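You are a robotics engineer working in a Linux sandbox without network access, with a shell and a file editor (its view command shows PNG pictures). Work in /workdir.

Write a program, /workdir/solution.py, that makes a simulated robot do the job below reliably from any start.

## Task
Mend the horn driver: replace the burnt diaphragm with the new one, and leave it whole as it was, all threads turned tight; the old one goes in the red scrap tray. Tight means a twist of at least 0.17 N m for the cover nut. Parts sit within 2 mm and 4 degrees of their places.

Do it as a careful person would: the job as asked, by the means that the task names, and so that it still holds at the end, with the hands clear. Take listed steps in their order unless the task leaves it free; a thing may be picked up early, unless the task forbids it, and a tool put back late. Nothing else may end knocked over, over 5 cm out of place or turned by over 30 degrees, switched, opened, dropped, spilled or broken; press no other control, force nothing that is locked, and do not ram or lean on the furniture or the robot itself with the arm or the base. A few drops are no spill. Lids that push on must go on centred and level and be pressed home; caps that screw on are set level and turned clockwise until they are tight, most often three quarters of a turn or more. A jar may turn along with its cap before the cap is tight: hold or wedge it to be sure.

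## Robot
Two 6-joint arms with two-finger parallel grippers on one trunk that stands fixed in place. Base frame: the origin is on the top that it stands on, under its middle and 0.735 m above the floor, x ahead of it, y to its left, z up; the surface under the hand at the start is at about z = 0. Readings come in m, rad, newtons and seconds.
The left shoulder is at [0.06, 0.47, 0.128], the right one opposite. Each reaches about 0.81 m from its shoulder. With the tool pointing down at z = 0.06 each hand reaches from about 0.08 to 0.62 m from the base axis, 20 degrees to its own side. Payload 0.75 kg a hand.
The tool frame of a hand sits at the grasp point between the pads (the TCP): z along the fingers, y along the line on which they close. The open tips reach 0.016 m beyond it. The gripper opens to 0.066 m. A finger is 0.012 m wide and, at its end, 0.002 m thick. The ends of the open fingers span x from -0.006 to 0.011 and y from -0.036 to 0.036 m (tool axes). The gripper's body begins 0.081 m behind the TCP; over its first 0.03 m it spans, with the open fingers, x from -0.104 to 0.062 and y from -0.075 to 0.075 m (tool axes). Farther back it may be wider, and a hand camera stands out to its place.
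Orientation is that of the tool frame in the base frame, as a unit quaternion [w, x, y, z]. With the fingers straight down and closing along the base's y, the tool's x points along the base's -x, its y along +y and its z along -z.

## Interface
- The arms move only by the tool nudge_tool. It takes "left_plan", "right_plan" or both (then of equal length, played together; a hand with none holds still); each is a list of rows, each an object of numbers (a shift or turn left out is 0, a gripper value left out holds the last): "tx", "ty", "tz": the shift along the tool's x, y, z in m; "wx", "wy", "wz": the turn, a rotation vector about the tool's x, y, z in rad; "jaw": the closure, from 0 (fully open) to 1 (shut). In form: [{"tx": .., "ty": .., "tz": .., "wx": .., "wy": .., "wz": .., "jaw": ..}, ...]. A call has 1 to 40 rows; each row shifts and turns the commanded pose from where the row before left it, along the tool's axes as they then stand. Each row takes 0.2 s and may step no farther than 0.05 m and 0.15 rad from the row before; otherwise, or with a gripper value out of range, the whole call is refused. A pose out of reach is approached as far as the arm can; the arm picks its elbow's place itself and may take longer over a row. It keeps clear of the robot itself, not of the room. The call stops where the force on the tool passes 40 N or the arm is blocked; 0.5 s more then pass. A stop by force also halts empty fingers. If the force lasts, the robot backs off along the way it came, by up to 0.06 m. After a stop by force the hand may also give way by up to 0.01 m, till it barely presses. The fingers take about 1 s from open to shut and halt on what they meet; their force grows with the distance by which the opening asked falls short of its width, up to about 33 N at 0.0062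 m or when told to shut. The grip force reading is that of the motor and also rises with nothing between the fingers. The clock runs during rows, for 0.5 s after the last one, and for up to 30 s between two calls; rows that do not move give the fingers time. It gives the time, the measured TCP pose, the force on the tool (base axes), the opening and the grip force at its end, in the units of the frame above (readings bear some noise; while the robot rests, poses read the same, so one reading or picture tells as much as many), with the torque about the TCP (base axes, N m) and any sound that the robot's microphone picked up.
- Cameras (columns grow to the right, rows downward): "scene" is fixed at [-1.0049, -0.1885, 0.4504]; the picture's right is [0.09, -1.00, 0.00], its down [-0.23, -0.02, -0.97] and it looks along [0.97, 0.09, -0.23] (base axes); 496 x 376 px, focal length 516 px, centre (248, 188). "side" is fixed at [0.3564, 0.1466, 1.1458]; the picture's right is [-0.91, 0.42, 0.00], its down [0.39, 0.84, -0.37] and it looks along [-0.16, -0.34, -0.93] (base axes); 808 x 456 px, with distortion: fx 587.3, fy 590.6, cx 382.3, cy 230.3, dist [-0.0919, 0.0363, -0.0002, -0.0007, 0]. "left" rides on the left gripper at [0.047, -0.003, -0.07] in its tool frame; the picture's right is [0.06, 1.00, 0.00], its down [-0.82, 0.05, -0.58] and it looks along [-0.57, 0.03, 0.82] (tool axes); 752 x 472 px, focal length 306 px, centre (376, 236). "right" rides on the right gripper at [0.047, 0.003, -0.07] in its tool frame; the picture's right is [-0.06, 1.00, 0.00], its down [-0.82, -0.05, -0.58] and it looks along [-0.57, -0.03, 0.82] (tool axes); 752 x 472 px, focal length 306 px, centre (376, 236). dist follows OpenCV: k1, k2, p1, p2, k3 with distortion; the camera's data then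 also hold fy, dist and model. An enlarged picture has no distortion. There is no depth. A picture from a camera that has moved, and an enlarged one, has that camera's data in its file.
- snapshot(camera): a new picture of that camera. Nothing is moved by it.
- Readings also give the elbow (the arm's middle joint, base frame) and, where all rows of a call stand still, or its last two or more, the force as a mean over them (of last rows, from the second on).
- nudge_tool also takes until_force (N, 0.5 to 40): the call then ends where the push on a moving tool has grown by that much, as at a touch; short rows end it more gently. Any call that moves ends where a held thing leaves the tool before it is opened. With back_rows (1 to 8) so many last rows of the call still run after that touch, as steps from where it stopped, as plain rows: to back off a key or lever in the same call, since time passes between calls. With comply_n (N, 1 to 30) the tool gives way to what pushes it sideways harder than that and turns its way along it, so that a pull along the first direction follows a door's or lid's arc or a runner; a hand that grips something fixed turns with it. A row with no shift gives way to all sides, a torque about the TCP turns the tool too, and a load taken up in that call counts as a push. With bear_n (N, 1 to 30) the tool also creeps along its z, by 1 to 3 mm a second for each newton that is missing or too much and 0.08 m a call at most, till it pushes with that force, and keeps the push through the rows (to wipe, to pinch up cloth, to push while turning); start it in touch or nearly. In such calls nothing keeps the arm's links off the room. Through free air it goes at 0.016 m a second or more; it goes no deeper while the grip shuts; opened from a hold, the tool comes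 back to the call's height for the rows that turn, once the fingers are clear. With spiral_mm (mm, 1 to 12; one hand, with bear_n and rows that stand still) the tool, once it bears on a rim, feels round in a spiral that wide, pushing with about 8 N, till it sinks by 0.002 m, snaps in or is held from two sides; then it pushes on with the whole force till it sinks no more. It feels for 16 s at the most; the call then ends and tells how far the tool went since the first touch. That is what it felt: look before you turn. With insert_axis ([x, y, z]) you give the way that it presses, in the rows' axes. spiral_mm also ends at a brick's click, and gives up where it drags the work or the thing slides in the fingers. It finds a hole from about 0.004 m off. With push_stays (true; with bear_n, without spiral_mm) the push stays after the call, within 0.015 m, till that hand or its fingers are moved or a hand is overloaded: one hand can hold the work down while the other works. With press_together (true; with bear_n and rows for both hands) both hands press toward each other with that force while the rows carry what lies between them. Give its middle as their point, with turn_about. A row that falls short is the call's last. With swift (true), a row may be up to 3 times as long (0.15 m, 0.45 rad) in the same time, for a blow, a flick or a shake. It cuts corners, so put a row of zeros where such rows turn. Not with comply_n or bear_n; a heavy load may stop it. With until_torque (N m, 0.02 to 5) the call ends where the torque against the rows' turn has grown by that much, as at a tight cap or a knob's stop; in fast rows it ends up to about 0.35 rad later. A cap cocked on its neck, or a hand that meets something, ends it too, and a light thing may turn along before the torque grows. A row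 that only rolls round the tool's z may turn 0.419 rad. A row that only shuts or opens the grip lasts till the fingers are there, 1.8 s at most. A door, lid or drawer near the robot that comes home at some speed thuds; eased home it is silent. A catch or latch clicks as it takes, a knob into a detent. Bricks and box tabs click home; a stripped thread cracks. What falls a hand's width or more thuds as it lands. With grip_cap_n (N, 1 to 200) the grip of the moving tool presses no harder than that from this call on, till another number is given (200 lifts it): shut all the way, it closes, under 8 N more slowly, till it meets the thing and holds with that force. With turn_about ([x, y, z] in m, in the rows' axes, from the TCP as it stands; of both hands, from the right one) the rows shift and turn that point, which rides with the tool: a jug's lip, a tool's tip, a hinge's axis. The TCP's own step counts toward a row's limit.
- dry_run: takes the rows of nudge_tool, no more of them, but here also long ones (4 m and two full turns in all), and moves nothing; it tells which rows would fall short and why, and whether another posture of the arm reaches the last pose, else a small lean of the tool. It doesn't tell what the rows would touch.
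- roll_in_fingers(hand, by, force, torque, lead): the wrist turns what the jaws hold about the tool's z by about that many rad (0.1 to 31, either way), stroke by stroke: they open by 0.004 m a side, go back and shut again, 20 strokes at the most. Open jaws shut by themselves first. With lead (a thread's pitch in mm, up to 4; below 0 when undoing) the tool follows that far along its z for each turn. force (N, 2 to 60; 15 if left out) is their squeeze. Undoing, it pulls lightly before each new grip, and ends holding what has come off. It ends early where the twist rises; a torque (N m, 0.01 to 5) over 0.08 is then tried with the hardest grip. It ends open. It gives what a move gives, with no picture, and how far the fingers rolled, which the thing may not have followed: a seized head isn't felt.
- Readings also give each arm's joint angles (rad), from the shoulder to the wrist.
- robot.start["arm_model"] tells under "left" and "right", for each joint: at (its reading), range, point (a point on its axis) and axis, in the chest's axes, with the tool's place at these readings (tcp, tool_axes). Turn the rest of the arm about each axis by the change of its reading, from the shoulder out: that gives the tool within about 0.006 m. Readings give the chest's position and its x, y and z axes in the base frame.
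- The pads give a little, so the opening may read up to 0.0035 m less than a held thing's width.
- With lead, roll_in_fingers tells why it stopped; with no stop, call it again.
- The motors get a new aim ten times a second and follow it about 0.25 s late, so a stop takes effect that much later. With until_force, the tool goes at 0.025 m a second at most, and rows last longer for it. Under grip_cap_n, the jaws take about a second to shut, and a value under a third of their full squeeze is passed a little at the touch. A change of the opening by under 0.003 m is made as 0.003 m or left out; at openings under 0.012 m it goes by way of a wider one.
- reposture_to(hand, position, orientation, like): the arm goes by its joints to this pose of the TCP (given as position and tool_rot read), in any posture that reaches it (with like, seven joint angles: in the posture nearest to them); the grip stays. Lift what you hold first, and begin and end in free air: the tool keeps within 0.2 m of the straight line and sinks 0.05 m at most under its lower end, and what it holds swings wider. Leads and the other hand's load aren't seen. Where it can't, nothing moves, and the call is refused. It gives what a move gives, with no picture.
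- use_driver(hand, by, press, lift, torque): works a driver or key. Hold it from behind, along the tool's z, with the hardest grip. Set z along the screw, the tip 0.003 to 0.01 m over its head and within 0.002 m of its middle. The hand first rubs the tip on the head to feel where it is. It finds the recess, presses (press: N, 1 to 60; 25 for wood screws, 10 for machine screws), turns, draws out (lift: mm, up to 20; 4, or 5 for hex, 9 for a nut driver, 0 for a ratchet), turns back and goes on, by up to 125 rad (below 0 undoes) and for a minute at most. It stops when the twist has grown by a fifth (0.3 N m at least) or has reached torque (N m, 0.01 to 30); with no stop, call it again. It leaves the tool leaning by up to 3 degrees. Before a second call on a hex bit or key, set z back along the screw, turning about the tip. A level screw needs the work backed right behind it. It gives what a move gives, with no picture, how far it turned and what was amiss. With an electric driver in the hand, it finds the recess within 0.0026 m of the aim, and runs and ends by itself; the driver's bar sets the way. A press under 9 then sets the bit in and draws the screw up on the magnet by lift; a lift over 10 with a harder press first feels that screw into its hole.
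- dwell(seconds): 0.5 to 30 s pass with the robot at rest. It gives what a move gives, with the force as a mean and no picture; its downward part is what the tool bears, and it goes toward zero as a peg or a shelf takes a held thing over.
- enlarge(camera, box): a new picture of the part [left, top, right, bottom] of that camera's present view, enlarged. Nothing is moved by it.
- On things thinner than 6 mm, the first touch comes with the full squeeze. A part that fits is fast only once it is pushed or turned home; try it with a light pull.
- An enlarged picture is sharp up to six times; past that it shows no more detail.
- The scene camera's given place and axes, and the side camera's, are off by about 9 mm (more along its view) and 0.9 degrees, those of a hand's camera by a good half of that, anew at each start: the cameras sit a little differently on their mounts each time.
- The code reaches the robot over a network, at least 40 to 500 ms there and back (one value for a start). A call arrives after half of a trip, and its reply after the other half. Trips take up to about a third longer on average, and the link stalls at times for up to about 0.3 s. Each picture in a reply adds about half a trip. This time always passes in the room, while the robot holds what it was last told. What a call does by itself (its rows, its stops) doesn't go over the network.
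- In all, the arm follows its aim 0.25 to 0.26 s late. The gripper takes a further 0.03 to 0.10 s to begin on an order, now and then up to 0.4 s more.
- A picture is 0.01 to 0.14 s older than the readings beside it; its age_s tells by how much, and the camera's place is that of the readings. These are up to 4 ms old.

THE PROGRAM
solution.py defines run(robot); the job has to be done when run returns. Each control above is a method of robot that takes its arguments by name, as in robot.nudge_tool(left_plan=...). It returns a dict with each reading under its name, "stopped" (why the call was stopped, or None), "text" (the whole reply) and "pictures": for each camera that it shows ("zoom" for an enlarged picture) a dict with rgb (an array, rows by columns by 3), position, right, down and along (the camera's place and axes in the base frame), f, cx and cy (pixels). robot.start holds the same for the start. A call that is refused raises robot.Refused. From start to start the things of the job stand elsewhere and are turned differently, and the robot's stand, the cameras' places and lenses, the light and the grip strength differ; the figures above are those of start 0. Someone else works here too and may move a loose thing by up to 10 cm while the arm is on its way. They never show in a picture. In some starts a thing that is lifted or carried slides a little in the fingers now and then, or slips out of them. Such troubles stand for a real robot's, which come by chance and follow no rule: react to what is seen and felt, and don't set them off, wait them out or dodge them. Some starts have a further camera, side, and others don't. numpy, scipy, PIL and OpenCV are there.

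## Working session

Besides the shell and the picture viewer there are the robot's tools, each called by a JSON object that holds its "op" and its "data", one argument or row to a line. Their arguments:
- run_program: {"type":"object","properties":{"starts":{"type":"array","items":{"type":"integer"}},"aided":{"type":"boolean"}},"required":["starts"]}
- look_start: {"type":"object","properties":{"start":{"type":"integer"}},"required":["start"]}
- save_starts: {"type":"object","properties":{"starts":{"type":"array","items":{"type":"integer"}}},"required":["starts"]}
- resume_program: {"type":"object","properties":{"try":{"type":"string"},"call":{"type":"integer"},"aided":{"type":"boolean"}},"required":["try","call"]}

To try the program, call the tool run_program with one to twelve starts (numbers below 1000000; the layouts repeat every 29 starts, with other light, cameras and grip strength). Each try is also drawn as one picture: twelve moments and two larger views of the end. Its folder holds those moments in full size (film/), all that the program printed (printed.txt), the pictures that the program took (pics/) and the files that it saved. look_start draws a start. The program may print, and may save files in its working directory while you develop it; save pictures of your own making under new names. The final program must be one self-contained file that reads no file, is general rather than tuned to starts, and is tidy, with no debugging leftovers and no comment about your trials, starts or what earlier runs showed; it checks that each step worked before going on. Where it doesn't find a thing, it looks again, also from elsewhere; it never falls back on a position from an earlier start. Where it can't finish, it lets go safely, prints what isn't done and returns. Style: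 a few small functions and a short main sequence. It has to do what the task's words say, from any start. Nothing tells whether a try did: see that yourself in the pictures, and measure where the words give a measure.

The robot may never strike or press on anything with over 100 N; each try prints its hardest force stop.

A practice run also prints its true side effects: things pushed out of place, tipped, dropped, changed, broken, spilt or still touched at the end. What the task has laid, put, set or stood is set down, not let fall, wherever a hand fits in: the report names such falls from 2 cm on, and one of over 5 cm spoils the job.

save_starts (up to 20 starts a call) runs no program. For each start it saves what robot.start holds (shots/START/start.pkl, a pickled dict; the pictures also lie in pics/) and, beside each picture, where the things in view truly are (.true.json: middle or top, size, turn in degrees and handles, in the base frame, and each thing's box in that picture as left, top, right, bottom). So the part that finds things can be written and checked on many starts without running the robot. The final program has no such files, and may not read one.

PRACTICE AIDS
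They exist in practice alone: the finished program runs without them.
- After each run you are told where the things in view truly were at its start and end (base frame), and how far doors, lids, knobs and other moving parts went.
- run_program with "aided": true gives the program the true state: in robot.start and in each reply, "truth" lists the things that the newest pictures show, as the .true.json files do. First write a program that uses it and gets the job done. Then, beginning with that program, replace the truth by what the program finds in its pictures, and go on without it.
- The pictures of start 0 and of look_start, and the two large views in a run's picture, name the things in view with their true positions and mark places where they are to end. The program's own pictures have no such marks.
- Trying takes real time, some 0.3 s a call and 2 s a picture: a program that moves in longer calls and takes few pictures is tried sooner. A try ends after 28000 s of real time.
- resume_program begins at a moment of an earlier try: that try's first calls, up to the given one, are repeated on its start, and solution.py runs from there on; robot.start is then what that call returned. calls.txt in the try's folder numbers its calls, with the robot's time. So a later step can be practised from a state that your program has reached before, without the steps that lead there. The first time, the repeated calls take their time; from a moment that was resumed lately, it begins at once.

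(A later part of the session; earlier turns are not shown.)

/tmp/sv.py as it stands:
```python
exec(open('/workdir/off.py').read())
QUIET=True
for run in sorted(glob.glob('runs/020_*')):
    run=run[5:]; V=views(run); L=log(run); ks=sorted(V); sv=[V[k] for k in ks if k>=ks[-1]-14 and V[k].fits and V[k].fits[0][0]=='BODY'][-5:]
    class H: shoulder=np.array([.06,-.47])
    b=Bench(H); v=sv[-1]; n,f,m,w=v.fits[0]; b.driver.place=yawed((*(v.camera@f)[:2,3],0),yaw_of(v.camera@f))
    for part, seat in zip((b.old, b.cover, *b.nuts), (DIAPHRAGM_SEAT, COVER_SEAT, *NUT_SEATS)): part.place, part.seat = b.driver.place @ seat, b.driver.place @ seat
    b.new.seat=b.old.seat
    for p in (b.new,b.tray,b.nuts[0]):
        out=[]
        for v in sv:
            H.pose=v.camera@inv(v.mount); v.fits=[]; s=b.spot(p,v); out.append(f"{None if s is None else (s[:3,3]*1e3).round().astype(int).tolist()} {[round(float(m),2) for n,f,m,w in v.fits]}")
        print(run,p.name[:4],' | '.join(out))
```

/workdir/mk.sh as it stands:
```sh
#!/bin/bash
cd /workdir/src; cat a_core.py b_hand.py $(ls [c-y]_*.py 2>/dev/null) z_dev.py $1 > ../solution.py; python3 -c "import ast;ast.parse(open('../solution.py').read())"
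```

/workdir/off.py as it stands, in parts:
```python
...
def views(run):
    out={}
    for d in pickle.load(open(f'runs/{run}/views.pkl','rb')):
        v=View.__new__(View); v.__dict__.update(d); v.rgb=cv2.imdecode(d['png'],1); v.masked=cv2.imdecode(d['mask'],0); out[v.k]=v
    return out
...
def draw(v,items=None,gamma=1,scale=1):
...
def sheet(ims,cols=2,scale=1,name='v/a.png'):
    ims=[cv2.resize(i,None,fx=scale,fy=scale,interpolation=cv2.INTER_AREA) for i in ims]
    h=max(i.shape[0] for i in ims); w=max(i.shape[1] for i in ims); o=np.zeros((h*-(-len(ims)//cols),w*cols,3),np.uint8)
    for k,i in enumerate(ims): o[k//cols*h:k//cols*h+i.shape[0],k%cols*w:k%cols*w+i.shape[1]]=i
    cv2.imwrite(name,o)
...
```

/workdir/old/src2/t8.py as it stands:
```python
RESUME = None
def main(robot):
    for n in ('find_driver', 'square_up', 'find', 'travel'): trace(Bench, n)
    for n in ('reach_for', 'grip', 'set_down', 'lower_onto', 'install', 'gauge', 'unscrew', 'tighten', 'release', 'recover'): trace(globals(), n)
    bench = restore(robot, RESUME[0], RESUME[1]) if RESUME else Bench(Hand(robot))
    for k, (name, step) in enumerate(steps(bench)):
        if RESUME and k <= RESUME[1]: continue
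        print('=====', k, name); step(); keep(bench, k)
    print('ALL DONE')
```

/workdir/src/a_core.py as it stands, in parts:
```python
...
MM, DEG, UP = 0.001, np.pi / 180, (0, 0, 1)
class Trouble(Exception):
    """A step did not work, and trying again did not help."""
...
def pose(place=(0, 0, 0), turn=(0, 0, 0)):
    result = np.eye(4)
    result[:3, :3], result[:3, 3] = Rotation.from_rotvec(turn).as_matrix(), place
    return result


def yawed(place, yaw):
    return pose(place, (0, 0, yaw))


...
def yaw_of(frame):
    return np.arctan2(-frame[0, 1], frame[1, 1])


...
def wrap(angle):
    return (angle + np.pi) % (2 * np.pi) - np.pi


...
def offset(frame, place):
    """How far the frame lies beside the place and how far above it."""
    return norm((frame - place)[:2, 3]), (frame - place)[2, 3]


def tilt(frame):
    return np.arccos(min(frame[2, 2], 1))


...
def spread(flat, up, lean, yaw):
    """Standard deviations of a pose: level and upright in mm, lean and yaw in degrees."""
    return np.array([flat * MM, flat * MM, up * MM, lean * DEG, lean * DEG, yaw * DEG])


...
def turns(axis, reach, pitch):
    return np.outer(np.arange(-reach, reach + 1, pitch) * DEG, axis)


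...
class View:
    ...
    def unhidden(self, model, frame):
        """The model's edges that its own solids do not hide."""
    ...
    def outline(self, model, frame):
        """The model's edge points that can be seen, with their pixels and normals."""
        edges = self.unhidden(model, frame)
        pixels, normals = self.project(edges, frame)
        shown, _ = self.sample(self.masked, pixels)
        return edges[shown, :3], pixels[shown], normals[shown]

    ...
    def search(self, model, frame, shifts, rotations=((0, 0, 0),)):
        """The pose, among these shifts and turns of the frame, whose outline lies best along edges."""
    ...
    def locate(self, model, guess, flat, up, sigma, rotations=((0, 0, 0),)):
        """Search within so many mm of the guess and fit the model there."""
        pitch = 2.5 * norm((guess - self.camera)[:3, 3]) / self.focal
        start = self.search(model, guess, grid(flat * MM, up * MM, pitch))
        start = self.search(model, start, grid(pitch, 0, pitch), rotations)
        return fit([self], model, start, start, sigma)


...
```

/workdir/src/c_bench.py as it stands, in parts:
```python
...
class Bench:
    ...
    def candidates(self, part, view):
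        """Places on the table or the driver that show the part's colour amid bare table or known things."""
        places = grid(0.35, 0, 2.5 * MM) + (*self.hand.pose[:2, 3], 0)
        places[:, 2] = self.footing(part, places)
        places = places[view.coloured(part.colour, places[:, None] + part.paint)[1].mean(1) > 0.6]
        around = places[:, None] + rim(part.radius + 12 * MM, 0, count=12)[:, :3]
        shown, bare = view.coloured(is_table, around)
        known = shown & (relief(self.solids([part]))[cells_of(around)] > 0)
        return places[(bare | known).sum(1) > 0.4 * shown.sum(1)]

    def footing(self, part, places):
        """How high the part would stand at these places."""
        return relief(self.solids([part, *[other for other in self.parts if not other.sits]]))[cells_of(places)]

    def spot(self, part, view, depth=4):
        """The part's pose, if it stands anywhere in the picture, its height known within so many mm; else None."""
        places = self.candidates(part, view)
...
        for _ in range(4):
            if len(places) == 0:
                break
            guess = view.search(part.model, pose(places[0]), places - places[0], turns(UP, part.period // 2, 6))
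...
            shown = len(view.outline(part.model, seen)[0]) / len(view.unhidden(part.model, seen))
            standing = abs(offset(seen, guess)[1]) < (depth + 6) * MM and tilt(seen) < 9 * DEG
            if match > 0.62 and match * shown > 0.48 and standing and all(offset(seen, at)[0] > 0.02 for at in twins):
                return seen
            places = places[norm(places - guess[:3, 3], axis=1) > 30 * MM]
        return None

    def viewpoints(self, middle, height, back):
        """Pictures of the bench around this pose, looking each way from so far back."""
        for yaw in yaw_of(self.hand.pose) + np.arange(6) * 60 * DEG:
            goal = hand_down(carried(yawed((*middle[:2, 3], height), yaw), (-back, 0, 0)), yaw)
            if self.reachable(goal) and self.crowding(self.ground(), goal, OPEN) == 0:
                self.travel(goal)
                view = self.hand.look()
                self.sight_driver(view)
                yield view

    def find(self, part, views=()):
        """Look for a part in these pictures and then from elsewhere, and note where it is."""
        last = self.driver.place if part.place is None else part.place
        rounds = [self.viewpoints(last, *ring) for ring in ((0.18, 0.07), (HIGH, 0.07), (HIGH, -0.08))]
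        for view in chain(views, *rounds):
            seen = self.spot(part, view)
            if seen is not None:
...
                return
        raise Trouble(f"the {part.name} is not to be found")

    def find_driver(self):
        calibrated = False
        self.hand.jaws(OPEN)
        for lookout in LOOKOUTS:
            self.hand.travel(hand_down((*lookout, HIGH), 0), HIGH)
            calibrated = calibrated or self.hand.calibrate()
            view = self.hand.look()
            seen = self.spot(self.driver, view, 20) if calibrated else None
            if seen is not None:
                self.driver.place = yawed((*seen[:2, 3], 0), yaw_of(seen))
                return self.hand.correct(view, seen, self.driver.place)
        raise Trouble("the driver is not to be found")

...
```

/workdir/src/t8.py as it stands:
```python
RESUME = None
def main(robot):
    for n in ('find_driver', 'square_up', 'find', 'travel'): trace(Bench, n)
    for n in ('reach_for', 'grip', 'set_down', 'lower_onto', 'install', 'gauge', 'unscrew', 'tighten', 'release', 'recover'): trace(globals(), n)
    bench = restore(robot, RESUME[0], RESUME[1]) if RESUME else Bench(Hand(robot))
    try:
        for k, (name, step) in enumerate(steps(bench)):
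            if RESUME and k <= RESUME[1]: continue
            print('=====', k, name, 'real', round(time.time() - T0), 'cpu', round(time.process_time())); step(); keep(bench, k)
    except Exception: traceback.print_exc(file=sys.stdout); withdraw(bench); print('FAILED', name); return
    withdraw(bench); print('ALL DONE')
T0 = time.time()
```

```bash
cd /workdir && python3 - <<'E'
def sub(f,a,b):
    s=open(f).read(); assert s.count(a)==1,(f,a,s.count(a)); open(f,'w').write(s.replace(a,b))
def between(f,a,b,new):
    s=open(f).read(); i=s.index(a); j=s.index(b,i) if b else len(s); open(f,'w').write(s[:i]+new+s[j:])
B='src/c_bench.py'
sub(B,"(*self.hand.pose[:2, 3], 0)\n        places[:, 2]","(*view.camera[:2, 3], 0)\n        places[:, 2]")
between(B,"    def spot(self","    def viewpoints",'''    def sightings(self, part, view, depth):
        """Merit and pose of the best few fits of the part anywhere in the picture, its height known to so many mm."""
        places = self.candidates(part, view)
        twins = [nut.place for nut in self.nuts if part in self.nuts and nut is not part]
        for _ in range(4):
            if len(places) == 0:
                return
            guess = view.search(part.model, pose(places[0]), places - places[0], turns(UP, part.period // 2, 6))
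            seen, match = view.locate(part.model, guess, 6, depth, spread(20, depth, 4, 2), turns(UP, 6, 2))
            standing = abs(offset(seen, guess)[1]) < (depth + 8) * MM and tilt(seen) < 9 * DEG
            if match > 0.62 and standing and all(offset(seen, twin)[0] > 20 * MM for twin in twins):
                yield match * len(view.outline(part.model, seen)[0]) / len(view.unhidden(part.model, seen)), seen
            places = places[norm(places - guess[:3, 3], axis=1) > 30 * MM]

    def spot(self, part, views, depth=6):
        """The part's likeliest pose in these pictures, or None; the better it shows, the fewer of them are used."""
        best, best_merit = None, 0.48
        for count, view in enumerate(views):
            for merit, seen in self.sightings(part, view, depth):
                if merit > 0.85:
                    return seen
                if merit > best_merit:
                    best, best_merit = seen, merit
            if best is not None and best_merit > 0.8 - 0.1 * count:
                break
        return best

''')
between(B,"        for view in chain(views, *rounds):","    def find_driver",'''        seen = self.spot(part, chain(views, *rounds))
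        if seen is None:
            raise Trouble(f"the {part.name} is not to be found")
        yaw = yaw_of(last) + wrap(2 * (yaw_of(seen) - yaw_of(last))) / 2
        part.place = yawed((*seen[:2, 3], self.footing(part, seen[:3, 3])), yaw)

''')
sub(B,"self.spot(self.driver, view, 20)","self.spot(self.driver, [view], 20)")
E
sed -i 's/for v in sv:$/for i,v in enumerate(sv):/; s/s=b.spot(p,v)/s=b.spot(p,sv[i:]+sv[:i])/' /tmp/sv.py; python3 /tmp/sv.py | grep scra; ./mk.sh t8.py
```

```text
020_start31 scra [301, -228, -1] [1.0, 0.67, 0.53, 0.16] | [303, -229, -7] [] | [303, -229, -7] [1.0, 0.65, 0.49, 0.2] | [303, -229, -7] [0.9] | [301, -228, -1] []
020_start41 scra [299, -246, -4] [] | [299, -246, -4] [1.0, 0.76, 0.42, 0.87] | [299, -246, -4] [0.98] | [298, -247, -4] [0.61]
020_start52 scra [289, -234, -3] [0.64, 1.0, 0.27, 0.21] | [290, -236, -8] [] | [290, -236, -8] [1.0, 0.63, 0.78, 0.49] | [290, -236, -8] [0.95] | [289, -234, -3] [0.85]
020_start63 scra [370, -305, -4] [1.0] | [370, -306, -6] [] | [370, -306, -6] [] | [370, -306, -6] [1.0] | [370, -305, -4] [0.99, 0.8, 0.6, 0.88]
020_start74 scra [300, -232, -2] [0.89, 0.73, 0.41, 0.12] | [306, -240, -12] [] | [306, -240, -12] [1.0, 0.78, 0.46, 0.5] | [306, -240, -12] [1.0] | [300, -232, -2] []
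020_start85 scra [362, -306, -4] [1.0] | [362, -307, -6] [] | [362, -307, -6] [0.76, 0.45, 0.09] | [362, -307, -6] [0.9] | [362, -306, -4] [0.61, 1.0, 0.23]
```

{"op": "run_program", "data": {
  "starts": [31,41,52,63,74,85,96,107],
  "aided": true
}}

```text
start 31: the program ran to its end; ended at 1054 s after 625 calls; force stops 0; side effects: none; picture: runs/021_start31/film.png
truly, at the start (base frame, m): new diaphragm middle [0.096, -0.213, 0.011], turned 26.0 degrees; back cover middle [0.145, -0.074, 0.073], turned -45.0 degrees; cover nut middle [0.114, -0.043, 0.072], turned -45.0 degrees; cover nut middle [0.176, -0.105, 0.072], turned -45.0 degrees; red scrap tray top [0.293, -0.237, 0.004], turned -45.0 degrees; red scrap tray middle [0.293, -0.237, 0.015], turned -45.0 degrees; leaflet middle [0.363, 0.055, 0.133], turned -49.0 degrees
truly, at the end (base frame, m): new diaphragm middle [0.145, -0.074, 0.064], turned -57.0 degrees; back cover middle [0.145, -0.073, 0.073], turned -45.0 degrees; cover nut middle [0.114, -0.043, 0.072], turned 178.0 degrees; cover nut middle [0.176, -0.105, 0.072], turned -149.0 degrees; burnt diaphragm middle [0.297, -0.235, 0.015], turned -137.0 degrees; red scrap tray top [0.294, -0.236, 0.004], turned -45.0 degrees; leaflet middle [0.363, 0.055, 0.133], turned -49.0 degrees; red scrap tray middle [0.294, -0.236, 0.015], turned -45.0 degrees
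===== 9 check the driver real 1754 cpu 83
FAILED check the driver

start 41: the program ran to its end; ended at 1077 s after 590 calls; force stops 0; side effects: none; picture: runs/021_start41/film.png
truly, at the start (base frame, m): new diaphragm middle [0.044, -0.125, 0.011], turned -153.0 degrees; back cover middle [0.145, -0.074, 0.073], turned -45.0 degrees; cover nut middle [0.114, -0.043, 0.072], turned -45.0 degrees; cover nut middle [0.176, -0.105, 0.072], turned -45.0 degrees; red scrap tray top [0.293, -0.237, 0.004], turned -45.0 degrees; red scrap tray middle [0.293, -0.237, 0.015], turned -45.0 degrees; leaflet middle [0.398, 0.01, 0.133], turned -33.0 degrees
truly, at the end (base frame, m): new diaphragm middle [0.145, -0.074, 0.064], turned 111.0 degrees; back cover middle [0.145, -0.074, 0.073], turned -45.0 degrees; cover nut middle [0.114, -0.043, 0.072], turned -20.0 degrees; cover nut middle [0.176, -0.105, 0.072], turned -140.0 degrees; burnt diaphragm middle [0.291, -0.234, 0.015], turned -135.0 degrees; red scrap tray top [0.293, -0.237, 0.004], turned -45.0 degrees; leaflet middle [0.398, 0.01, 0.133], turned -33.0 degrees; red scrap tray middle [0.293, -0.237, 0.015], turned -45.0 degrees
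===== 9 check the driver real 1628 cpu 48
FAILED check the driver

start 52: the program ran to its end; ended at 1268 s after 667 calls; force stops 0; side effects: none; picture: runs/021_start52/film.png
truly, at the start (base frame, m): new diaphragm middle [0.059, -0.182, 0.011], turned -81.0 degrees; back cover middle [0.145, -0.074, 0.073], turned -45.0 degrees; cover nut middle [0.114, -0.043, 0.072], turned -45.0 degrees; cover nut middle [0.176, -0.105, 0.072], turned -45.0 degrees; red scrap tray top [0.293, -0.237, 0.004], turned -45.0 degrees; red scrap tray middle [0.293, -0.237, 0.015], turned -45.0 degrees; leaflet middle [0.405, 0.039, 0.133], turned -50.0 degrees
truly, at the end (base frame, m): new diaphragm middle [0.145, -0.074, 0.064], turned -175.0 degrees; back cover middle [0.145, -0.073, 0.073], turned -45.0 degrees; cover nut middle [0.114, -0.043, 0.072], turned -37.0 degrees; cover nut middle [0.176, -0.105, 0.072], turned 167.0 degrees; burnt diaphragm middle [0.293, -0.236, 0.015], turned 46.0 degrees; red scrap tray top [0.293, -0.237, 0.004], turned -45.0 degrees; leaflet middle [0.405, 0.039, 0.133], turned -50.0 degrees; red scrap tray middle [0.293, -0.237, 0.015], turned -45.0 degrees
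===== 9 check the driver real 2078 cpu 122
FAILED check the driver

start 63: the program ran to its end; ended at 1126 s after 569 calls; force stops 0; side effects: none; picture: runs/021_start63/film.png
truly, at the start (base frame, m): new diaphragm middle [0.069, -0.08, 0.011], turned 102.0 degrees; back cover middle [0.216, -0.145, 0.073], turned -45.0 degrees; cover nut middle [0.185, -0.114, 0.072], turned -45.0 degrees; cover nut middle [0.247, -0.176, 0.072], turned -45.0 degrees; red scrap tray top [0.364, -0.308, 0.004], turned -45.0 degrees; red scrap tray middle [0.364, -0.308, 0.015], turned -45.0 degrees
truly, at the end (base frame, m): new diaphragm middle [0.215, -0.145, 0.064], turned 67.0 degrees; back cover middle [0.216, -0.145, 0.073], turned -45.0 degrees; cover nut middle [0.185, -0.114, 0.072], turned 106.0 degrees; cover nut middle [0.247, -0.176, 0.072], turned 110.0 degrees; burnt diaphragm middle [0.363, -0.307, 0.015], turned 45.0 degrees; red scrap tray top [0.364, -0.308, 0.004], turned -45.0 degrees; leaflet middle [0.424, 0.007, 0.133], turned -47.0 degrees; red scrap tray middle [0.364, -0.308, 0.015], turned -45.0 degrees
===== 9 check the driver real 1835 cpu 117
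FAILED check the driver

start 74: the program ran to its end; ended at 1369 s after 670 calls; force stops 1, the hardest at 40 N; side effects: none; picture: runs/021_start74/film.png
truly, at the start (base frame, m): new diaphragm middle [0.095, -0.182, 0.011], turned 78.0 degrees; back cover middle [0.145, -0.074, 0.073], turned -45.0 degrees; cover nut middle [0.114, -0.043, 0.072], turned -45.0 degrees; cover nut middle [0.176, -0.105, 0.072], turned -45.0 degrees; red scrap tray top [0.293, -0.237, 0.004], turned -45.0 degrees; red scrap tray middle [0.293, -0.237, 0.015], turned -45.0 degrees
truly, at the end (base frame, m): new diaphragm middle [0.145, -0.074, 0.064], turned -9.0 degrees; back cover middle [0.145, -0.074, 0.073], turned -45.0 degrees; cover nut middle [0.114, -0.043, 0.072], turned -13.0 degrees; cover nut middle [0.164, -0.213, 0.007], turned -174.0 degrees; burnt diaphragm middle [0.292, -0.238, 0.015], turned 44.0 degrees; red scrap tray top [0.293, -0.237, 0.004], turned -45.0 degrees; red scrap tray middle [0.293, -0.237, 0.015], turned -45.0 degrees; leaflet middle [0.352, 0.025, 0.133], turned -38.0 degrees
  ! 130 stopped in row 6 (right hand): the held thing left the tool; the commanded pose is now the measured one ['stopped in row 6 (right hand): the h
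130 travel RAISED Slipped('the part slipped out') t 428.0 [ 168.71 -207.09  128.65] yaw 164 F [1.3, 3.8, 1.2] gap 0.0 err [1.11 1.71 1.25] mm [0.72 2.
the part slipped out
  ! 142 stopped in row 1 (right hand): the force on the tool passed its limit at 40 N (the readings are from after the stop); the commanded pose is no
142 grip RAISED Slipped('the second nut is not between the fingers') t 447.1 [ 170.51 -259.39   17.15] yaw 167 F [0.7, -0.7, -1.4] gap 0.0302 err [1.1
the second nut is not between the fingers
  ! 143 None ['stops so far: 1, the hardest at 40 N'] [0.0, -0.2, -3.8] 0.0302
  ! 144 None ['stops so far: 1, the hardest at 40 N'] [1.3, 1.7, -1.6] 0.0659
===== 8 tighten the second nut real 1521 cpu 54
FAILED tighten the second nut

start 85: the program ran to its end; ended at 1178 s after 530 calls; force stops 0; side effects: none; picture: runs/021_start85/film.png
truly, at the start (base frame, m): new diaphragm middle [0.078, -0.175, 0.011], turned -63.0 degrees; back cover middle [0.216, -0.145, 0.073], turned -45.0 degrees; cover nut middle [0.185, -0.114, 0.072], turned -45.0 degrees; cover nut middle [0.247, -0.176, 0.072], turned -45.0 degrees; red scrap tray top [0.364, -0.308, 0.004], turned -45.0 degrees; red scrap tray middle [0.364, -0.308, 0.015], turned -45.0 degrees; leaflet middle [0.323, 0.056, 0.133], turned -61.0 degrees
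truly, at the end (base frame, m): new diaphragm middle [0.215, -0.145, 0.064], turned -157.0 degrees; back cover middle [0.216, -0.146, 0.073], turned -45.0 degrees; cover nut middle [0.185, -0.114, 0.072], turned 37.0 degrees; cover nut middle [0.247, -0.176, 0.072], turned 170.0 degrees; burnt diaphragm middle [0.365, -0.306, 0.015], turned -135.0 degrees; red scrap tray top [0.364, -0.308, 0.004], turned -45.0 degrees; leaflet middle [0.323, 0.056, 0.133], turned -61.0 degrees; red scrap tray middle [0.364, -0.308, 0.015], turned -45.0 degrees
===== 9 check the driver real 1768 cpu 44
FAILED check the driver

start 96: the program ran to its end; ended at 1120 s after 584 calls; force stops 0; side effects: none; picture: runs/021_start96/film.png
truly, at the start (base frame, m): new diaphragm middle [0.132, -0.044, 0.011], turned 147.0 degrees; back cover middle [0.216, -0.145, 0.073], turned -45.0 degrees; cover nut middle [0.185, -0.114, 0.072], turned -45.0 degrees; cover nut middle [0.247, -0.176, 0.072], turned -45.0 degrees; red scrap tray top [0.364, -0.308, 0.004], turned -45.0 degrees; red scrap tray middle [0.364, -0.308, 0.015], turned -45.0 degrees
truly, at the end (base frame, m): new diaphragm middle [0.216, -0.145, 0.064], turned -2.0 degrees; back cover middle [0.216, -0.145, 0.073], turned -44.0 degrees; cover nut middle [0.185, -0.114, 0.072], turned -102.0 degrees; cover nut middle [0.247, -0.176, 0.072], turned -140.0 degrees; burnt diaphragm middle [0.366, -0.303, 0.015], turned -135.0 degrees; red scrap tray top [0.364, -0.308, 0.004], turned -45.0 degrees; leaflet middle [0.361, 0.002, 0.133], turned -36.0 degrees; red scrap tray middle [0.364, -0.308, 0.015], turned -45.0 degrees
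===== 9 check the driver real 1683 cpu 69
FAILED check the driver

start 107: the program ran to its end; ended at 476 s after 193 calls; force stops 0; side effects: none; picture: runs/021_start107/film.png
truly, at the start (base frame, m): new diaphragm middle [0.072, -0.187, 0.011], turned 132.0 degrees; back cover middle [0.145, -0.074, 0.073], turned -45.0 degrees; cover nut middle [0.114, -0.043, 0.072], turned -45.0 degrees; cover nut middle [0.176, -0.105, 0.072], turned -45.0 degrees; red scrap tray top [0.293, -0.237, 0.004], turned -45.0 degrees; red scrap tray middle [0.293, -0.237, 0.015], turned -45.0 degrees
truly, at the end (base frame, m): new diaphragm middle [0.072, -0.187, 0.011], turned 132.0 degrees; back cover middle [0.136, -0.089, 0.082], turned -45.0 degrees; cover nut middle [0.021, -0.141, 0.007], turned -92.0 degrees; cover nut middle [0.165, -0.213, 0.007], turned 9.0 degrees; red scrap tray top [0.293, -0.237, 0.004], turned -45.0 degrees; red scrap tray middle [0.293, -0.237, 0.015], turned -45.0 degrees
  ! 71 stopped in row 4 (right hand): the held thing left the tool; the commanded pose is now the measured one ['stopped in row 4 (right hand): the he
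71 unscrew RAISED Slipped('the part slipped out') t 200.4 [106.86 -28.4  116.87] yaw -14 F [0.4, 0.9, -0.4] gap 0.0 err [-1.14  0.8   5.07] mm [-0.35 
the part slipped out
  ! 186 stopped in row 1 (right hand): the held thing left the tool; the commanded pose is now the measured one ['stopped in row 1 (right hand): the h
186 travel RAISED Trouble('the hand met something') t 463.2 [138.22 -58.03 128.29] yaw 136 F [0.2, 2.4, -2.5] gap 0.024 err [-1.68  2.37  4.09] mm [-1
190 set_down RAISED Slipped('the cover slipped out') t 469.5 [ -38.58 -220.83   33.59] yaw 136 F [0.6, 0.5, 2.3] gap 0.0 err [-1.68  2.37  4.09] mm [-
  ! 191 stopped in row 4 (right hand): the force on the tool changed by as much as was asked; the commanded pose now lies on the row's line, as far al
===== 3 take off the cover real 630 cpu 49
FAILED take off the cover
```

```bash
cd /workdir; for s in 31 41 52 63 85 96; do echo "-- $s"; sed -n '/===== 9/,$p' runs/021_start$s/trace.txt | grep "sees\|Trouble:\|Error\|sight" | cut -c1-150; done; awk '{if($2>m)m=$2}END{print m}' /tmp/mon.txt
```

```text
-- 31
    624 sees COVER 6 0.55 [-0.2   0.64  0.97] mm [ 2.11  0.45 -1.08] deg at [150.25 -68.39  60.62]
<run_path>.Trouble: the cover is not in its place
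-- 41
    589 sees COVER 6 0.59 [0.3  0.52 1.26] mm [ 1.57  0.28 -1.34] deg at [150.64 -80.96  60.84]
<run_path>.Trouble: the cover is not in its place
-- 52
    666 sees COVER 6 0.39 [0.9  0.   2.96] mm [ 1.45 -0.55 -0.92] deg at [142.25 -84.95  62.6 ]
<run_path>.Trouble: the cover is not in its place
-- 63
    568 sees COVER 6 0.53 [-1.26  0.35  0.43] mm [1.11 3.03 1.21] deg at [ 217.89 -145.87   60.26]
<run_path>.Trouble: the cover is not in its place
-- 85
    529 sees COVER 6 0.54 [-0.61  0.62  0.22] mm [1.12 0.89 0.42] deg at [ 211.55 -144.25   60.03]
<run_path>.Trouble: the cover is not in its place
-- 96
    583 sees COVER 6 0.53 [0.71 1.24 0.97] mm [ 3.85 -1.4  -1.56] deg at [ 213.41 -144.73   60.8 ]
<run_path>.Trouble: the cover is not in its place
1673
```

```bash
cd /workdir && sed -n '/===== 2/,/===== 3/p' runs/021_start74/trace.txt | tail -42 | cut -c1-190 | sed 's/ err .*//'; sed -n '/===== 8/,$p' runs/021_start74/trace.txt | grep -v "^ *File\|^ *[~^]" | cut -c1-170 | sed 's/ err .*//' | head -60
```

```text
  ! 169 None ['stops so far: 1, the hardest at 40 N'] [0.2, 0.5, 3.8] 0.0359
169 travel  t 494.2 [ 193.51 -259.49   59.75] yaw 46 F [0.2, 0.5, 3.8] gap 0.0359
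    170 sees NUT 15 0.78 [-2.17 -2.92 -2.7 ] mm [-0.57  0.42  0.21] deg at [ 189.44 -263.92   -2.7 ]
  ! 171 None ['stops so far: 1, the hardest at 40 N'] [0.8, -0.2, 2.2] 0.0359
    172 sees NUT 5 0.73 [-0.53  0.22 -0.11] mm [-0.3  0.  -1.6] deg at [ 188.91 -263.7    -2.81]
  ! 173 None ['stops so far: 1, the hardest at 40 N'] [-1.5, -5.0, 19.1] 0.0356
    174 sees NUT 4 0.73 [-0.12  0.8  -0.22] mm [0.36 0.43 2.71] deg at [ 188.79 -262.9    -3.02]
  ! 175 None ['stops so far: 1, the hardest at 40 N'] [-4.2, -8.9, 24.0] 0.0354
  ! 176 None ['stops so far: 1, the hardest at 40 N'] [-4.0, -9.9, 21.2] 0.0354
  ! 177 None ['stops so far: 1, the hardest at 40 N'] [-4.9, -12.3, 21.9] 0.0351
  ! 178 None ['stops so far: 1, the hardest at 40 N'] [-2.9, -10.2, 16.0] 0.0351
178 reach_for second nut t 506.9 [ 189.11 -264.09   17.05] yaw 45 F [-2.9, -10.2, 16.0] gap 0.0351
  ! 179 None ['stops so far: 1, the hardest at 40 N'] [-4.7, -5.1, 12.5] 0.0238
179 grip second nut t 508.3 [ 185.41 -260.29   17.05] yaw 45 F [-4.7, -5.1, 12.5] gap 0.0238
  ! 180 None ['stops so far: 1, the hardest at 40 N'] [-0.2, 0.0, -5.2] 0.0238
    181 check_grasp NUT 4 0.67 [-2.62  3.5  -0.29] mm [ 0.2  -0.46  1.61] deg at [ 185.54 -257.2    16.09]
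    181 check_grasp NUT 12 0.53 [ 0.94  6.62 -5.01] mm [-10.8   11.06  -0.14] deg at [ 189.11 -254.08   11.37]
    181 check_grasp NUT 12 0.65 [-1.39  4.55 -1.92] mm [-9.11  9.1  -0.32] deg at [ 186.77 -256.15   14.45]
    181 check_grasp NUT 12 0.64 [ 0.82  6.53 -6.18] mm [-9.01  9.73 -0.21] deg at [ 188.98 -254.17   10.19]
    181 check_grasp NUT 12 0.64 [ 0.28  6.03 -5.35] mm [-4.19  4.63 -0.21] deg at [ 188.44 -254.67   11.02]
    181 check_grasp NUT 12 0.51 [ 0.98  6.85 -6.7 ] mm [ 1.16  4.6  -0.09] deg at [ 189.15 -253.85    9.68]
    181 check_grasp NUT 12 0.53 [ 0.89  6.22 -6.14] mm [ 0.65 -6.17 -0.06] deg at [ 189.06 -254.48   10.23]
    181 check_grasp NUT 12 0.54 [ 1.91  7.46 -8.03] mm [ 6.41 -3.72  0.14] deg at [ 190.07 -253.24    8.35]
  ! 182 None ['stops so far: 1, the hardest at 40 N'] [2.1, 3.2, -1.9] 0.0238
182 travel  t 514.2 [ 175.81 -263.89   49.85] yaw 44 F [2.1, 3.2, -1.9] gap 0.0238
  ! 183 None ['stops so far: 1, the hardest at 40 N'] [-0.1, 0.9, 2.7] 0.0238
    184 check_grasp NUT 4 0.5 [ 3.74  3.22 -6.15] mm [ -3.31   2.44 -14.7 ] deg at [ 178.29 -262.68    1.03]
    184 check_grasp NUT 12 0.49 [2.6  2.64 6.27] mm [-0.81  1.37 -0.26] deg at [ 177.15 -263.25   13.44]
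    184 check_grasp NUT 12 0.49 [0.97 0.91 6.9 ] mm [-1.02  0.66 -0.35] deg at [ 175.52 -264.98   14.07]
    184 check_grasp NUT 12 0.49 [-0.41 -0.38  7.93] mm [ 1.14 -1.62 -0.26] deg at [ 174.14 -266.28   15.11]
    184 check_grasp NUT 12 0.61 [ 2.83  2.52 -5.16] mm [-4.4   5.03 -0.21] deg at [ 177.38 -263.38    2.01]
    184 check_grasp NUT 12 0.51 [ 4.52  3.63 -7.75] mm [-4.09 -0.88  0.08] deg at [ 179.07 -262.27   -0.58]
    184 check_grasp NUT 12 0.48 [ 3.34  2.45 -5.71] mm [ 0.26 -5.15  0.11] deg at [ 177.89 -263.45    1.46]
    184 check_grasp NUT 12 0.29 [-1.55 -1.27  0.61] mm [0.56 3.96 0.  ] deg at [ 173.   -267.17    7.79]
  ! 185 None ['stops so far: 1, the hardest at 40 N'] [2.0, 3.5, -0.5] 0.0238
  ! 186 None ['stops so far: 1, the hardest at 40 N'] [2.4, 2.3, 0.0] 0.0359
186 release  t 521.4 [ 169.01 -269.39   24.75] yaw 43 F [2.4, 2.3, 0.0] gap 0.0359
  ! 187 None ['stops so far: 1, the hardest at 40 N'] [0.0, 0.8, -4.7] 0.0359
    188 sees NUT 6 0.77 [-3.47 -4.82 -3.35] mm [-0.35  0.16 -0.91] deg at [ 171.07 -268.91   -3.32]
188 set_down  t 523.7 [ 169.61 -268.29   64.15] yaw 43 F [0.0, 0.8, -4.7] gap 0.0359
CHECKPOINT 2 188
===== 3 take off the cover real 703 cpu 34
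===== 8 tighten the second nut real 1521 cpu 54
  ! 503 None ['stops so far: 1, the hardest at 40 N'] [-0.1, 3.5, -1.7] 0.0362
  ! 504 None ['stops so far: 1, the hardest at 40 N'] [2.2, 3.9, -0.1] 0.0362
  ! 505 None ['stops so far: 1, the hardest at 40 N'] [-1.3, -2.9, -1.8] 0.0362
  ! 506 None ['stops so far: 1, the hardest at 40 N'] [0.9, 0.6, 2.1] 0.0362
506 travel  t 1079.9 [ 170.39 -267.84   58.87] yaw -14 F [0.9, 0.6, 2.1] gap 0.0362
    507 sees NUT 15 0.81 [ 0.09 -1.97  1.89] mm [-0.59 -0.13 -0.54] deg at [ 171.16 -270.88   -1.43]
  ! 508 None ['stops so far: 1, the hardest at 40 N'] [0.4, 1.2, 3.1] 0.0362
    509 sees NUT 5 0.77 [-0.34  0.18 -1.12] mm [-0.2  -0.04 -0.14] deg at [ 170.81 -270.7    -2.56]
  ! 510 None ['stops so far: 1, the hardest at 40 N'] [-0.6, -0.1, 15.1] 0.0365
  ! 511 None ['stops so far: 1, the hardest at 40 N'] [-1.6, -3.3, 2.6] 0.0365
  ! 512 None ['stops so far: 1, the hardest at 40 N'] [-0.3, -0.1, -0.1] 0.0362
  ! 513 None ['stops so far: 1, the hardest at 40 N'] [-0.8, -1.7, -1.1] 0.0362
    514 sees NUT 4 0.75 [-0.23  0.49 -0.25] mm [ 0.12 -0.04 -0.11] deg at [ 170.58 -270.21   -2.8 ]
  ! 515 None ['stops so far: 1, the hardest at 40 N'] [-0.5, -2.5, 5.2] 0.0359
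  ! 516 None ['stops so far: 1, the hardest at 40 N'] [-1.1, -1.1, 1.5] 0.0362
516 reach_for second nut t 1093.5 [ 170.49 -269.94   17.27] yaw -15 F [-1.1, -1.1, 1.5] gap 0.0362
  ! 517 None ['stops so far: 1, the hardest at 40 N'] [-1.4, -2.7, 1.0] 0.0221
517 grip second nut t 1095.2 [ 170.19 -269.34   17.07] yaw -15 F [-1.4, -2.7, 1.0] gap 0.0221
  ! 518 None ['stops so far: 1, the hardest at 40 N'] [0.1, -0.8, -4.2] 0.0221
    519 check_grasp NUT 4 0.67 [ 1.09  0.02 -0.17] mm [-0.24  0.01  1.67] deg at [ 171.7  -270.08   15.63]
    519 check_grasp NUT 12 0.45 [ 7.93 -2.15 -6.97] mm [ 2.21 10.21  0.29] deg at [ 178.54 -272.24    8.84]
    519 check_grasp NUT 12 0.6 [ 3.45 -0.77 -2.69] mm [ 2.22 11.42  0.88] deg at [ 174.06 -270.87   13.11]
    519 check_grasp NUT 12 0.61 [ 5.37 -1.43 -6.18] mm [ 3.94 14.7   0.1 ] deg at [ 175.98 -271.53    9.62]
    519 check_grasp NUT 12 0.62 [ 4.7  -1.19 -5.37] mm [2.18 7.82 0.22] deg at [ 175.31 -271.28   10.44]
    519 check_grasp NUT 12 0.67 [ 3.9  -0.92 -4.39] mm [0.43 1.05 0.38] deg at [ 174.51 -271.02   11.41]
    519 check_grasp NUT 12 0.55 [ 8.07 -2.28 -9.82] mm [ 0.18  0.71 -0.08] deg at [ 178.68 -272.37    5.99]
    519 check_grasp NUT 12 0.51 [ 7.01 -1.93 -8.45] mm [-1.44 -6.17 -0.23] deg at [ 177.62 -272.02    7.36]
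  ! 520 None ['stops so far: 1, the hardest at 40 N'] [0.0, 0.0, -4.1] 0.0221
  ! 521 None ['stops so far: 1, the hardest at 40 N'] [-1.6, -5.2, -1.9] 0.0221
  ! 522 None ['stops so far: 1, the hardest at 40 N'] [-1.5, -5.9, -1.8] 0.0221
  ! 523 None ['stops so far: 1, the hardest at 40 N'] [0.8, 1.3, 2.7] 0.0221
523 travel  t 1109.9 [ 182.39 -103.34  109.17] yaw 166 F [0.8, 1.3, 2.7] gap 0.0221
    524 check_grasp NUT 4 0.52 [-4.55  1.2  -6.32] mm [-1.81 -5.35  3.08] deg at [ 176.27 -101.91   82.8 ]
    524 check_grasp NUT 12 0.51 [-2.11  0.59  1.59] mm [ 1.21 -0.62  0.7 ] deg at [ 178.71 -102.52   90.7 ]
    524 check_grasp NUT 12 0.19 [ 9.21 -7.1  -4.68] mm [ 0.95  2.11 -0.18] deg at [ 190.03 -110.21   84.44]
    524 check_grasp NUT 12 0.26 [  9.98  -7.37 -10.37] mm [ 1.76  3.07 -0.35] deg at [ 190.8  -110.48   78.74]
    524 check_grasp NUT 12 0.4 [-5.92  1.5  -8.27] mm [ -4.18 -10.06   0.03] deg at [ 174.9  -101.61   80.84]
    524 check_grasp NUT 12 0.43 [-5.76  1.76 -8.23] mm [ 2.25 -4.69  0.16] deg at [ 175.06 -101.35   80.88]
    524 check_grasp NUT 12 0.43 [-4.72  1.42 -6.9 ] mm [3.43 2.2  0.07] deg at [ 176.1  -101.69   82.22]
    524 check_grasp NUT 12 0.5 [-7.05  1.97 -9.9 ] mm [ 1.63  5.9  -0.15] deg at [ 173.77 -101.14   79.21]
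  ! 525 None ['stops so far: 1, the hardest at 40 N'] [2.0, 7.2, -0.2] 0.0221
    526 check_grasp NUT 4 0.3 [-3.5   1.31 -3.49] mm [ 1.16 -3.29 15.13] deg at [179.24 -99.69  74.85]
    526 check_grasp NUT 12 0.48 [ 4.71 -1.58  8.15] mm [ 1.51 -0.43  0.1 ] deg at [ 187.46 -102.58   86.49]
    526 check_grasp NUT 12 0.33 [-12.93   5.18 -13.13] mm [-5.84 -5.96 -0.17] deg at [169.82 -95.82  65.2 ]
    526 check_grasp NUT 12 0.31 [-5.66  1.91 -5.93] mm [-0.35 -9.66 -0.08] deg at [177.08 -99.09  72.41]
    526 check_grasp NUT 12 0.42 [-1.04 -0.05 -0.95] mm [-6.07 -3.09 -0.04] deg at [ 181.7  -101.05   77.39]
    526 check_grasp NUT 12 0.37 [-0.72  0.46 -1.03] mm [2.99 0.05 0.06] deg at [ 182.02 -100.54   77.31]
    526 check_grasp NUT 12 0.48 [-2.88  1.11 -3.39] mm [2.03 4.07 0.03] deg at [179.87 -99.9   74.95]
    526 check_grasp NUT 12 0.28 [-5.64  2.28 -6.02] mm [3.59 3.17 0.54] deg at [177.11 -98.72  72.31]
526 lower_onto RAISED Slipped('the second nut sits askew in the fingers') t 1113.5 [ 191.51 -102.9   105.17] yaw 162 F [2.0, 7.2, -0.2] gap 0.0221
the second nut sits askew in the fingers
  ! 527 None ['stops so far: 1, the hardest at 40 N'] [0.0, 0.2, -3.5] 0.0221
  ! 528 None ['stops so far: 1, the hardest at 40 N'] [1.9, 4.5, 0.2] 0.0221
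  ! 529 None ['stops so far: 1, the hardest at 40 N'] [1.0, 0.9, 3.1] 0.0221
529 travel  t 1122.2 [ 171.81 -213.9    55.37] yaw 162 F [1.0, 0.9, 3.1] gap 0.0221
  ! 530 None ['stops so far: 1, the hardest at 40 N'] [0.4, 0.2, 1.7] 0.0221
  ! 531 None ['stops so far: 1, the hardest at 40 N'] [2.2, 4.2, -2.6] 0.0221
    532 check_grasp NUT 4 0.35 [-4.76  1.36 -5.23] mm [ 0.64 -2.93 12.1 ] deg at [ 158.5  -209.03    3.84]
    532 check_grasp NUT 12 0.53 [ 3.21 -1.44 12.43] mm [-0.28 -0.67 -0.11] deg at [ 166.47 -211.84   21.51]
```

```bash
cd /workdir && python3 - <<'E'
exec(open('off.py').read())
V=views('021_start74'); ks=[k for k in sorted(V) if 125<=k<=190]; print(ks)
for k in ks: print(k,[(t['name'][:9],t.get('centre'),t.get('tilt')) for t in (V[k].truth or []) if 'nut' in t['name']])
sheet([draw(V[k],[(globals()[n],V[k].camera@f) for n,f,m,w in V[k].fits[:1]]) for k in ks[:4]+ks[-8:-3]],3,.66)
E
sed -n '/^130 travel/,/^144/p' runs/021_start74/trace.txt | cut -c1-160 | head -24
```

```text
[128, 133, 137, 139, 141, 145, 148, 150, 155, 160, 165, 170, 172, 174, 181, 184, 188]
128 [('cover nut', [0.016, -0.137, 0.007], 0), ('cover nut', [0.177, -0.102, 0.102], 1)]
133 [('cover nut', [0.016, -0.137, 0.007], 0), ('cover nut', [0.167, -0.258, 0.007], 180)]
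137 [('cover nut', [0.016, -0.137, 0.007], 0), ('cover nut', [0.167, -0.258, 0.007], 180)]
139 [('cover nut', [0.016, -0.137, 0.007], 0), ('cover nut', [0.167, -0.258, 0.007], 180)]
141 [('cover nut', [0.016, -0.137, 0.007], 0), ('cover nut', [0.167, -0.258, 0.007], 180)]
145 [('cover nut', [0.016, -0.137, 0.007], 0), ('cover nut', [0.166, -0.262, 0.007], 180)]
148 [('cover nut', [0.016, -0.137, 0.007], 0), ('cover nut', [0.166, -0.262, 0.007], 180)]
150 [('cover nut', [0.016, -0.137, 0.007], 0), ('cover nut', [0.166, -0.262, 0.007], 180)]
155 [('cover nut', [0.016, -0.137, 0.007], 0), ('cover nut', [0.166, -0.262, 0.007], 180)]
160 [('cover nut', [0.016, -0.137, 0.007], 0), ('cover nut', [0.167, -0.261, 0.028], 180)]
165 [('cover nut', [0.016, -0.137, 0.007], 0), ('cover nut', [0.185, -0.265, 0.007], 180)]
170 [('cover nut', [0.016, -0.137, 0.007], 0), ('cover nut', [0.185, -0.265, 0.007], 180)]
172 [('cover nut', [0.016, -0.137, 0.007], 0), ('cover nut', [0.185, -0.265, 0.007], 180)]
174 [('cover nut', [0.016, -0.137, 0.007], 0), ('cover nut', [0.185, -0.265, 0.007], 180)]
181 [('cover nut', [0.016, -0.137, 0.007], 0), ('cover nut', [0.181, -0.259, 0.026], 179)]
184 [('cover nut', [0.016, -0.137, 0.007], 0), ('cover nut', [0.17, -0.268, 0.017], 180)]
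188 []
130 travel RAISED Slipped('the part slipped out') t 428.0 [ 168.71 -207.09  128.65] yaw 164 F [1.3, 3.8, 1.2] gap 0.0 err [1.11 1.71 1.25] mm [0.72 2.42 3.16] d
the part slipped out
    133 sees NUT 15 0.06 [ 11.44 -13.24   3.31] mm [ 0.   -0.    8.98] deg at [ 180.16 -220.34    3.31]
    133 sightings NUT 6 0.81 [-0.96 -0.54 -2.33] mm [ 0.57 -0.58  1.98] deg at [ 173.12 -256.     -2.33]
    133 sightings NUT 6 0.39 [-1.45  2.55 -6.24] mm [-0.35  0.07  5.63] deg at [ 205.13 -130.41   -2.84]
    133 sightings NUT 6 0.89 [-1.82  0.66 -2.96] mm [0.07 0.61 0.03] deg at [  17.26 -134.8    -2.96]
    133 sightings NUT 6 0.28 [-1.43  4.06 -3.71] mm [-0.19  0.28  6.04] deg at [ 110.15 -183.9    -3.71]
133 find second nut t 431.3 [ 168.51 -207.39  128.75] yaw 164 F [0.9, 2.4, 0.6] gap 0.0656 err [1.11 1.71 1.25] mm [0.72 2.42 3.16] deg
133 recover second nut t 431.3 [ 168.51 -207.39  128.75] yaw 164 F [0.9, 2.4, 0.6] gap 0.0656 err [1.11 1.71 1.25] mm [0.72 2.42 3.16] deg
136 travel  t 439.3 [ 173.41 -255.89   58.15] yaw 167 F [-0.4, 1.1, 3.4] gap 0.0367 err [1.11 1.71 1.25] mm [0.72 2.42 3.16] deg
    137 sees NUT 15 0.78 [-1.59 -1.19 -3.02] mm [0.15 0.36 0.4 ] deg at [ 171.53 -257.19   -3.02]
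    139 sees NUT 5 0.73 [-0.64  0.39 -0.21] mm [0.   0.3  0.43] deg at [ 170.89 -256.8    -3.23]
    141 sees NUT 4 0.73 [-0.14  0.33 -0.08] mm [ 0.02  0.01 -1.24] deg at [ 170.76 -256.46   -3.31]
141 reach_for second nut t 444.9 [ 170.91 -256.99   16.85] yaw 167 F [-2.1, -3.1, 22.8] gap 0.0375 err [1.11 1.71 1.25] mm [0.72 2.42 3.16] deg
  ! 142 stopped in row 1 (right hand): the force on the tool passed its limit at 40 N (the readings are from after the stop); the commanded pose is now the meas
142 grip RAISED Slipped('the second nut is not between the fingers') t 447.1 [ 170.51 -259.39   17.15] yaw 167 F [0.7, -0.7, -1.4] gap 0.0302 err [1.11 1.71 1.2
the second nut is not between the fingers
  ! 143 None ['stops so far: 1, the hardest at 40 N'] [0.0, -0.2, -3.8] 0.0302
  ! 144 None ['stops so far: 1, the hardest at 40 N'] [1.3, 1.7, -1.6] 0.0659
    145 sees NUT 15 0.81 [ 0.7  -4.75 -0.04] mm [ 0.11 -0.11  6.03] deg at [ 171.46 -261.21   -3.35]
145 recover second nut t 451.0 [ 168.81 -258.69  123.55] yaw 167 F [1.3, 1.7, -1.6] gap 0.0659 err [1.11 1.71 1.25] mm [0.72 2.42 3.16] deg
  ! 146 None ['stops so far: 1, the hardest at 40 N'] [-0.6, 0.9, -0.1] 0.0359
  ! 147 None ['stops so far: 1, the hardest at 40 N'] [0.3, 0.5, 2.6] 0.0359
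147 travel  t 455.9 [ 172.01 -262.49   55.15] yaw 173 F [0.3, 0.5, 2.6] gap 0.0359 err [1.11 1.71 1.25] mm [0.72 2.42 3.16] deg
```

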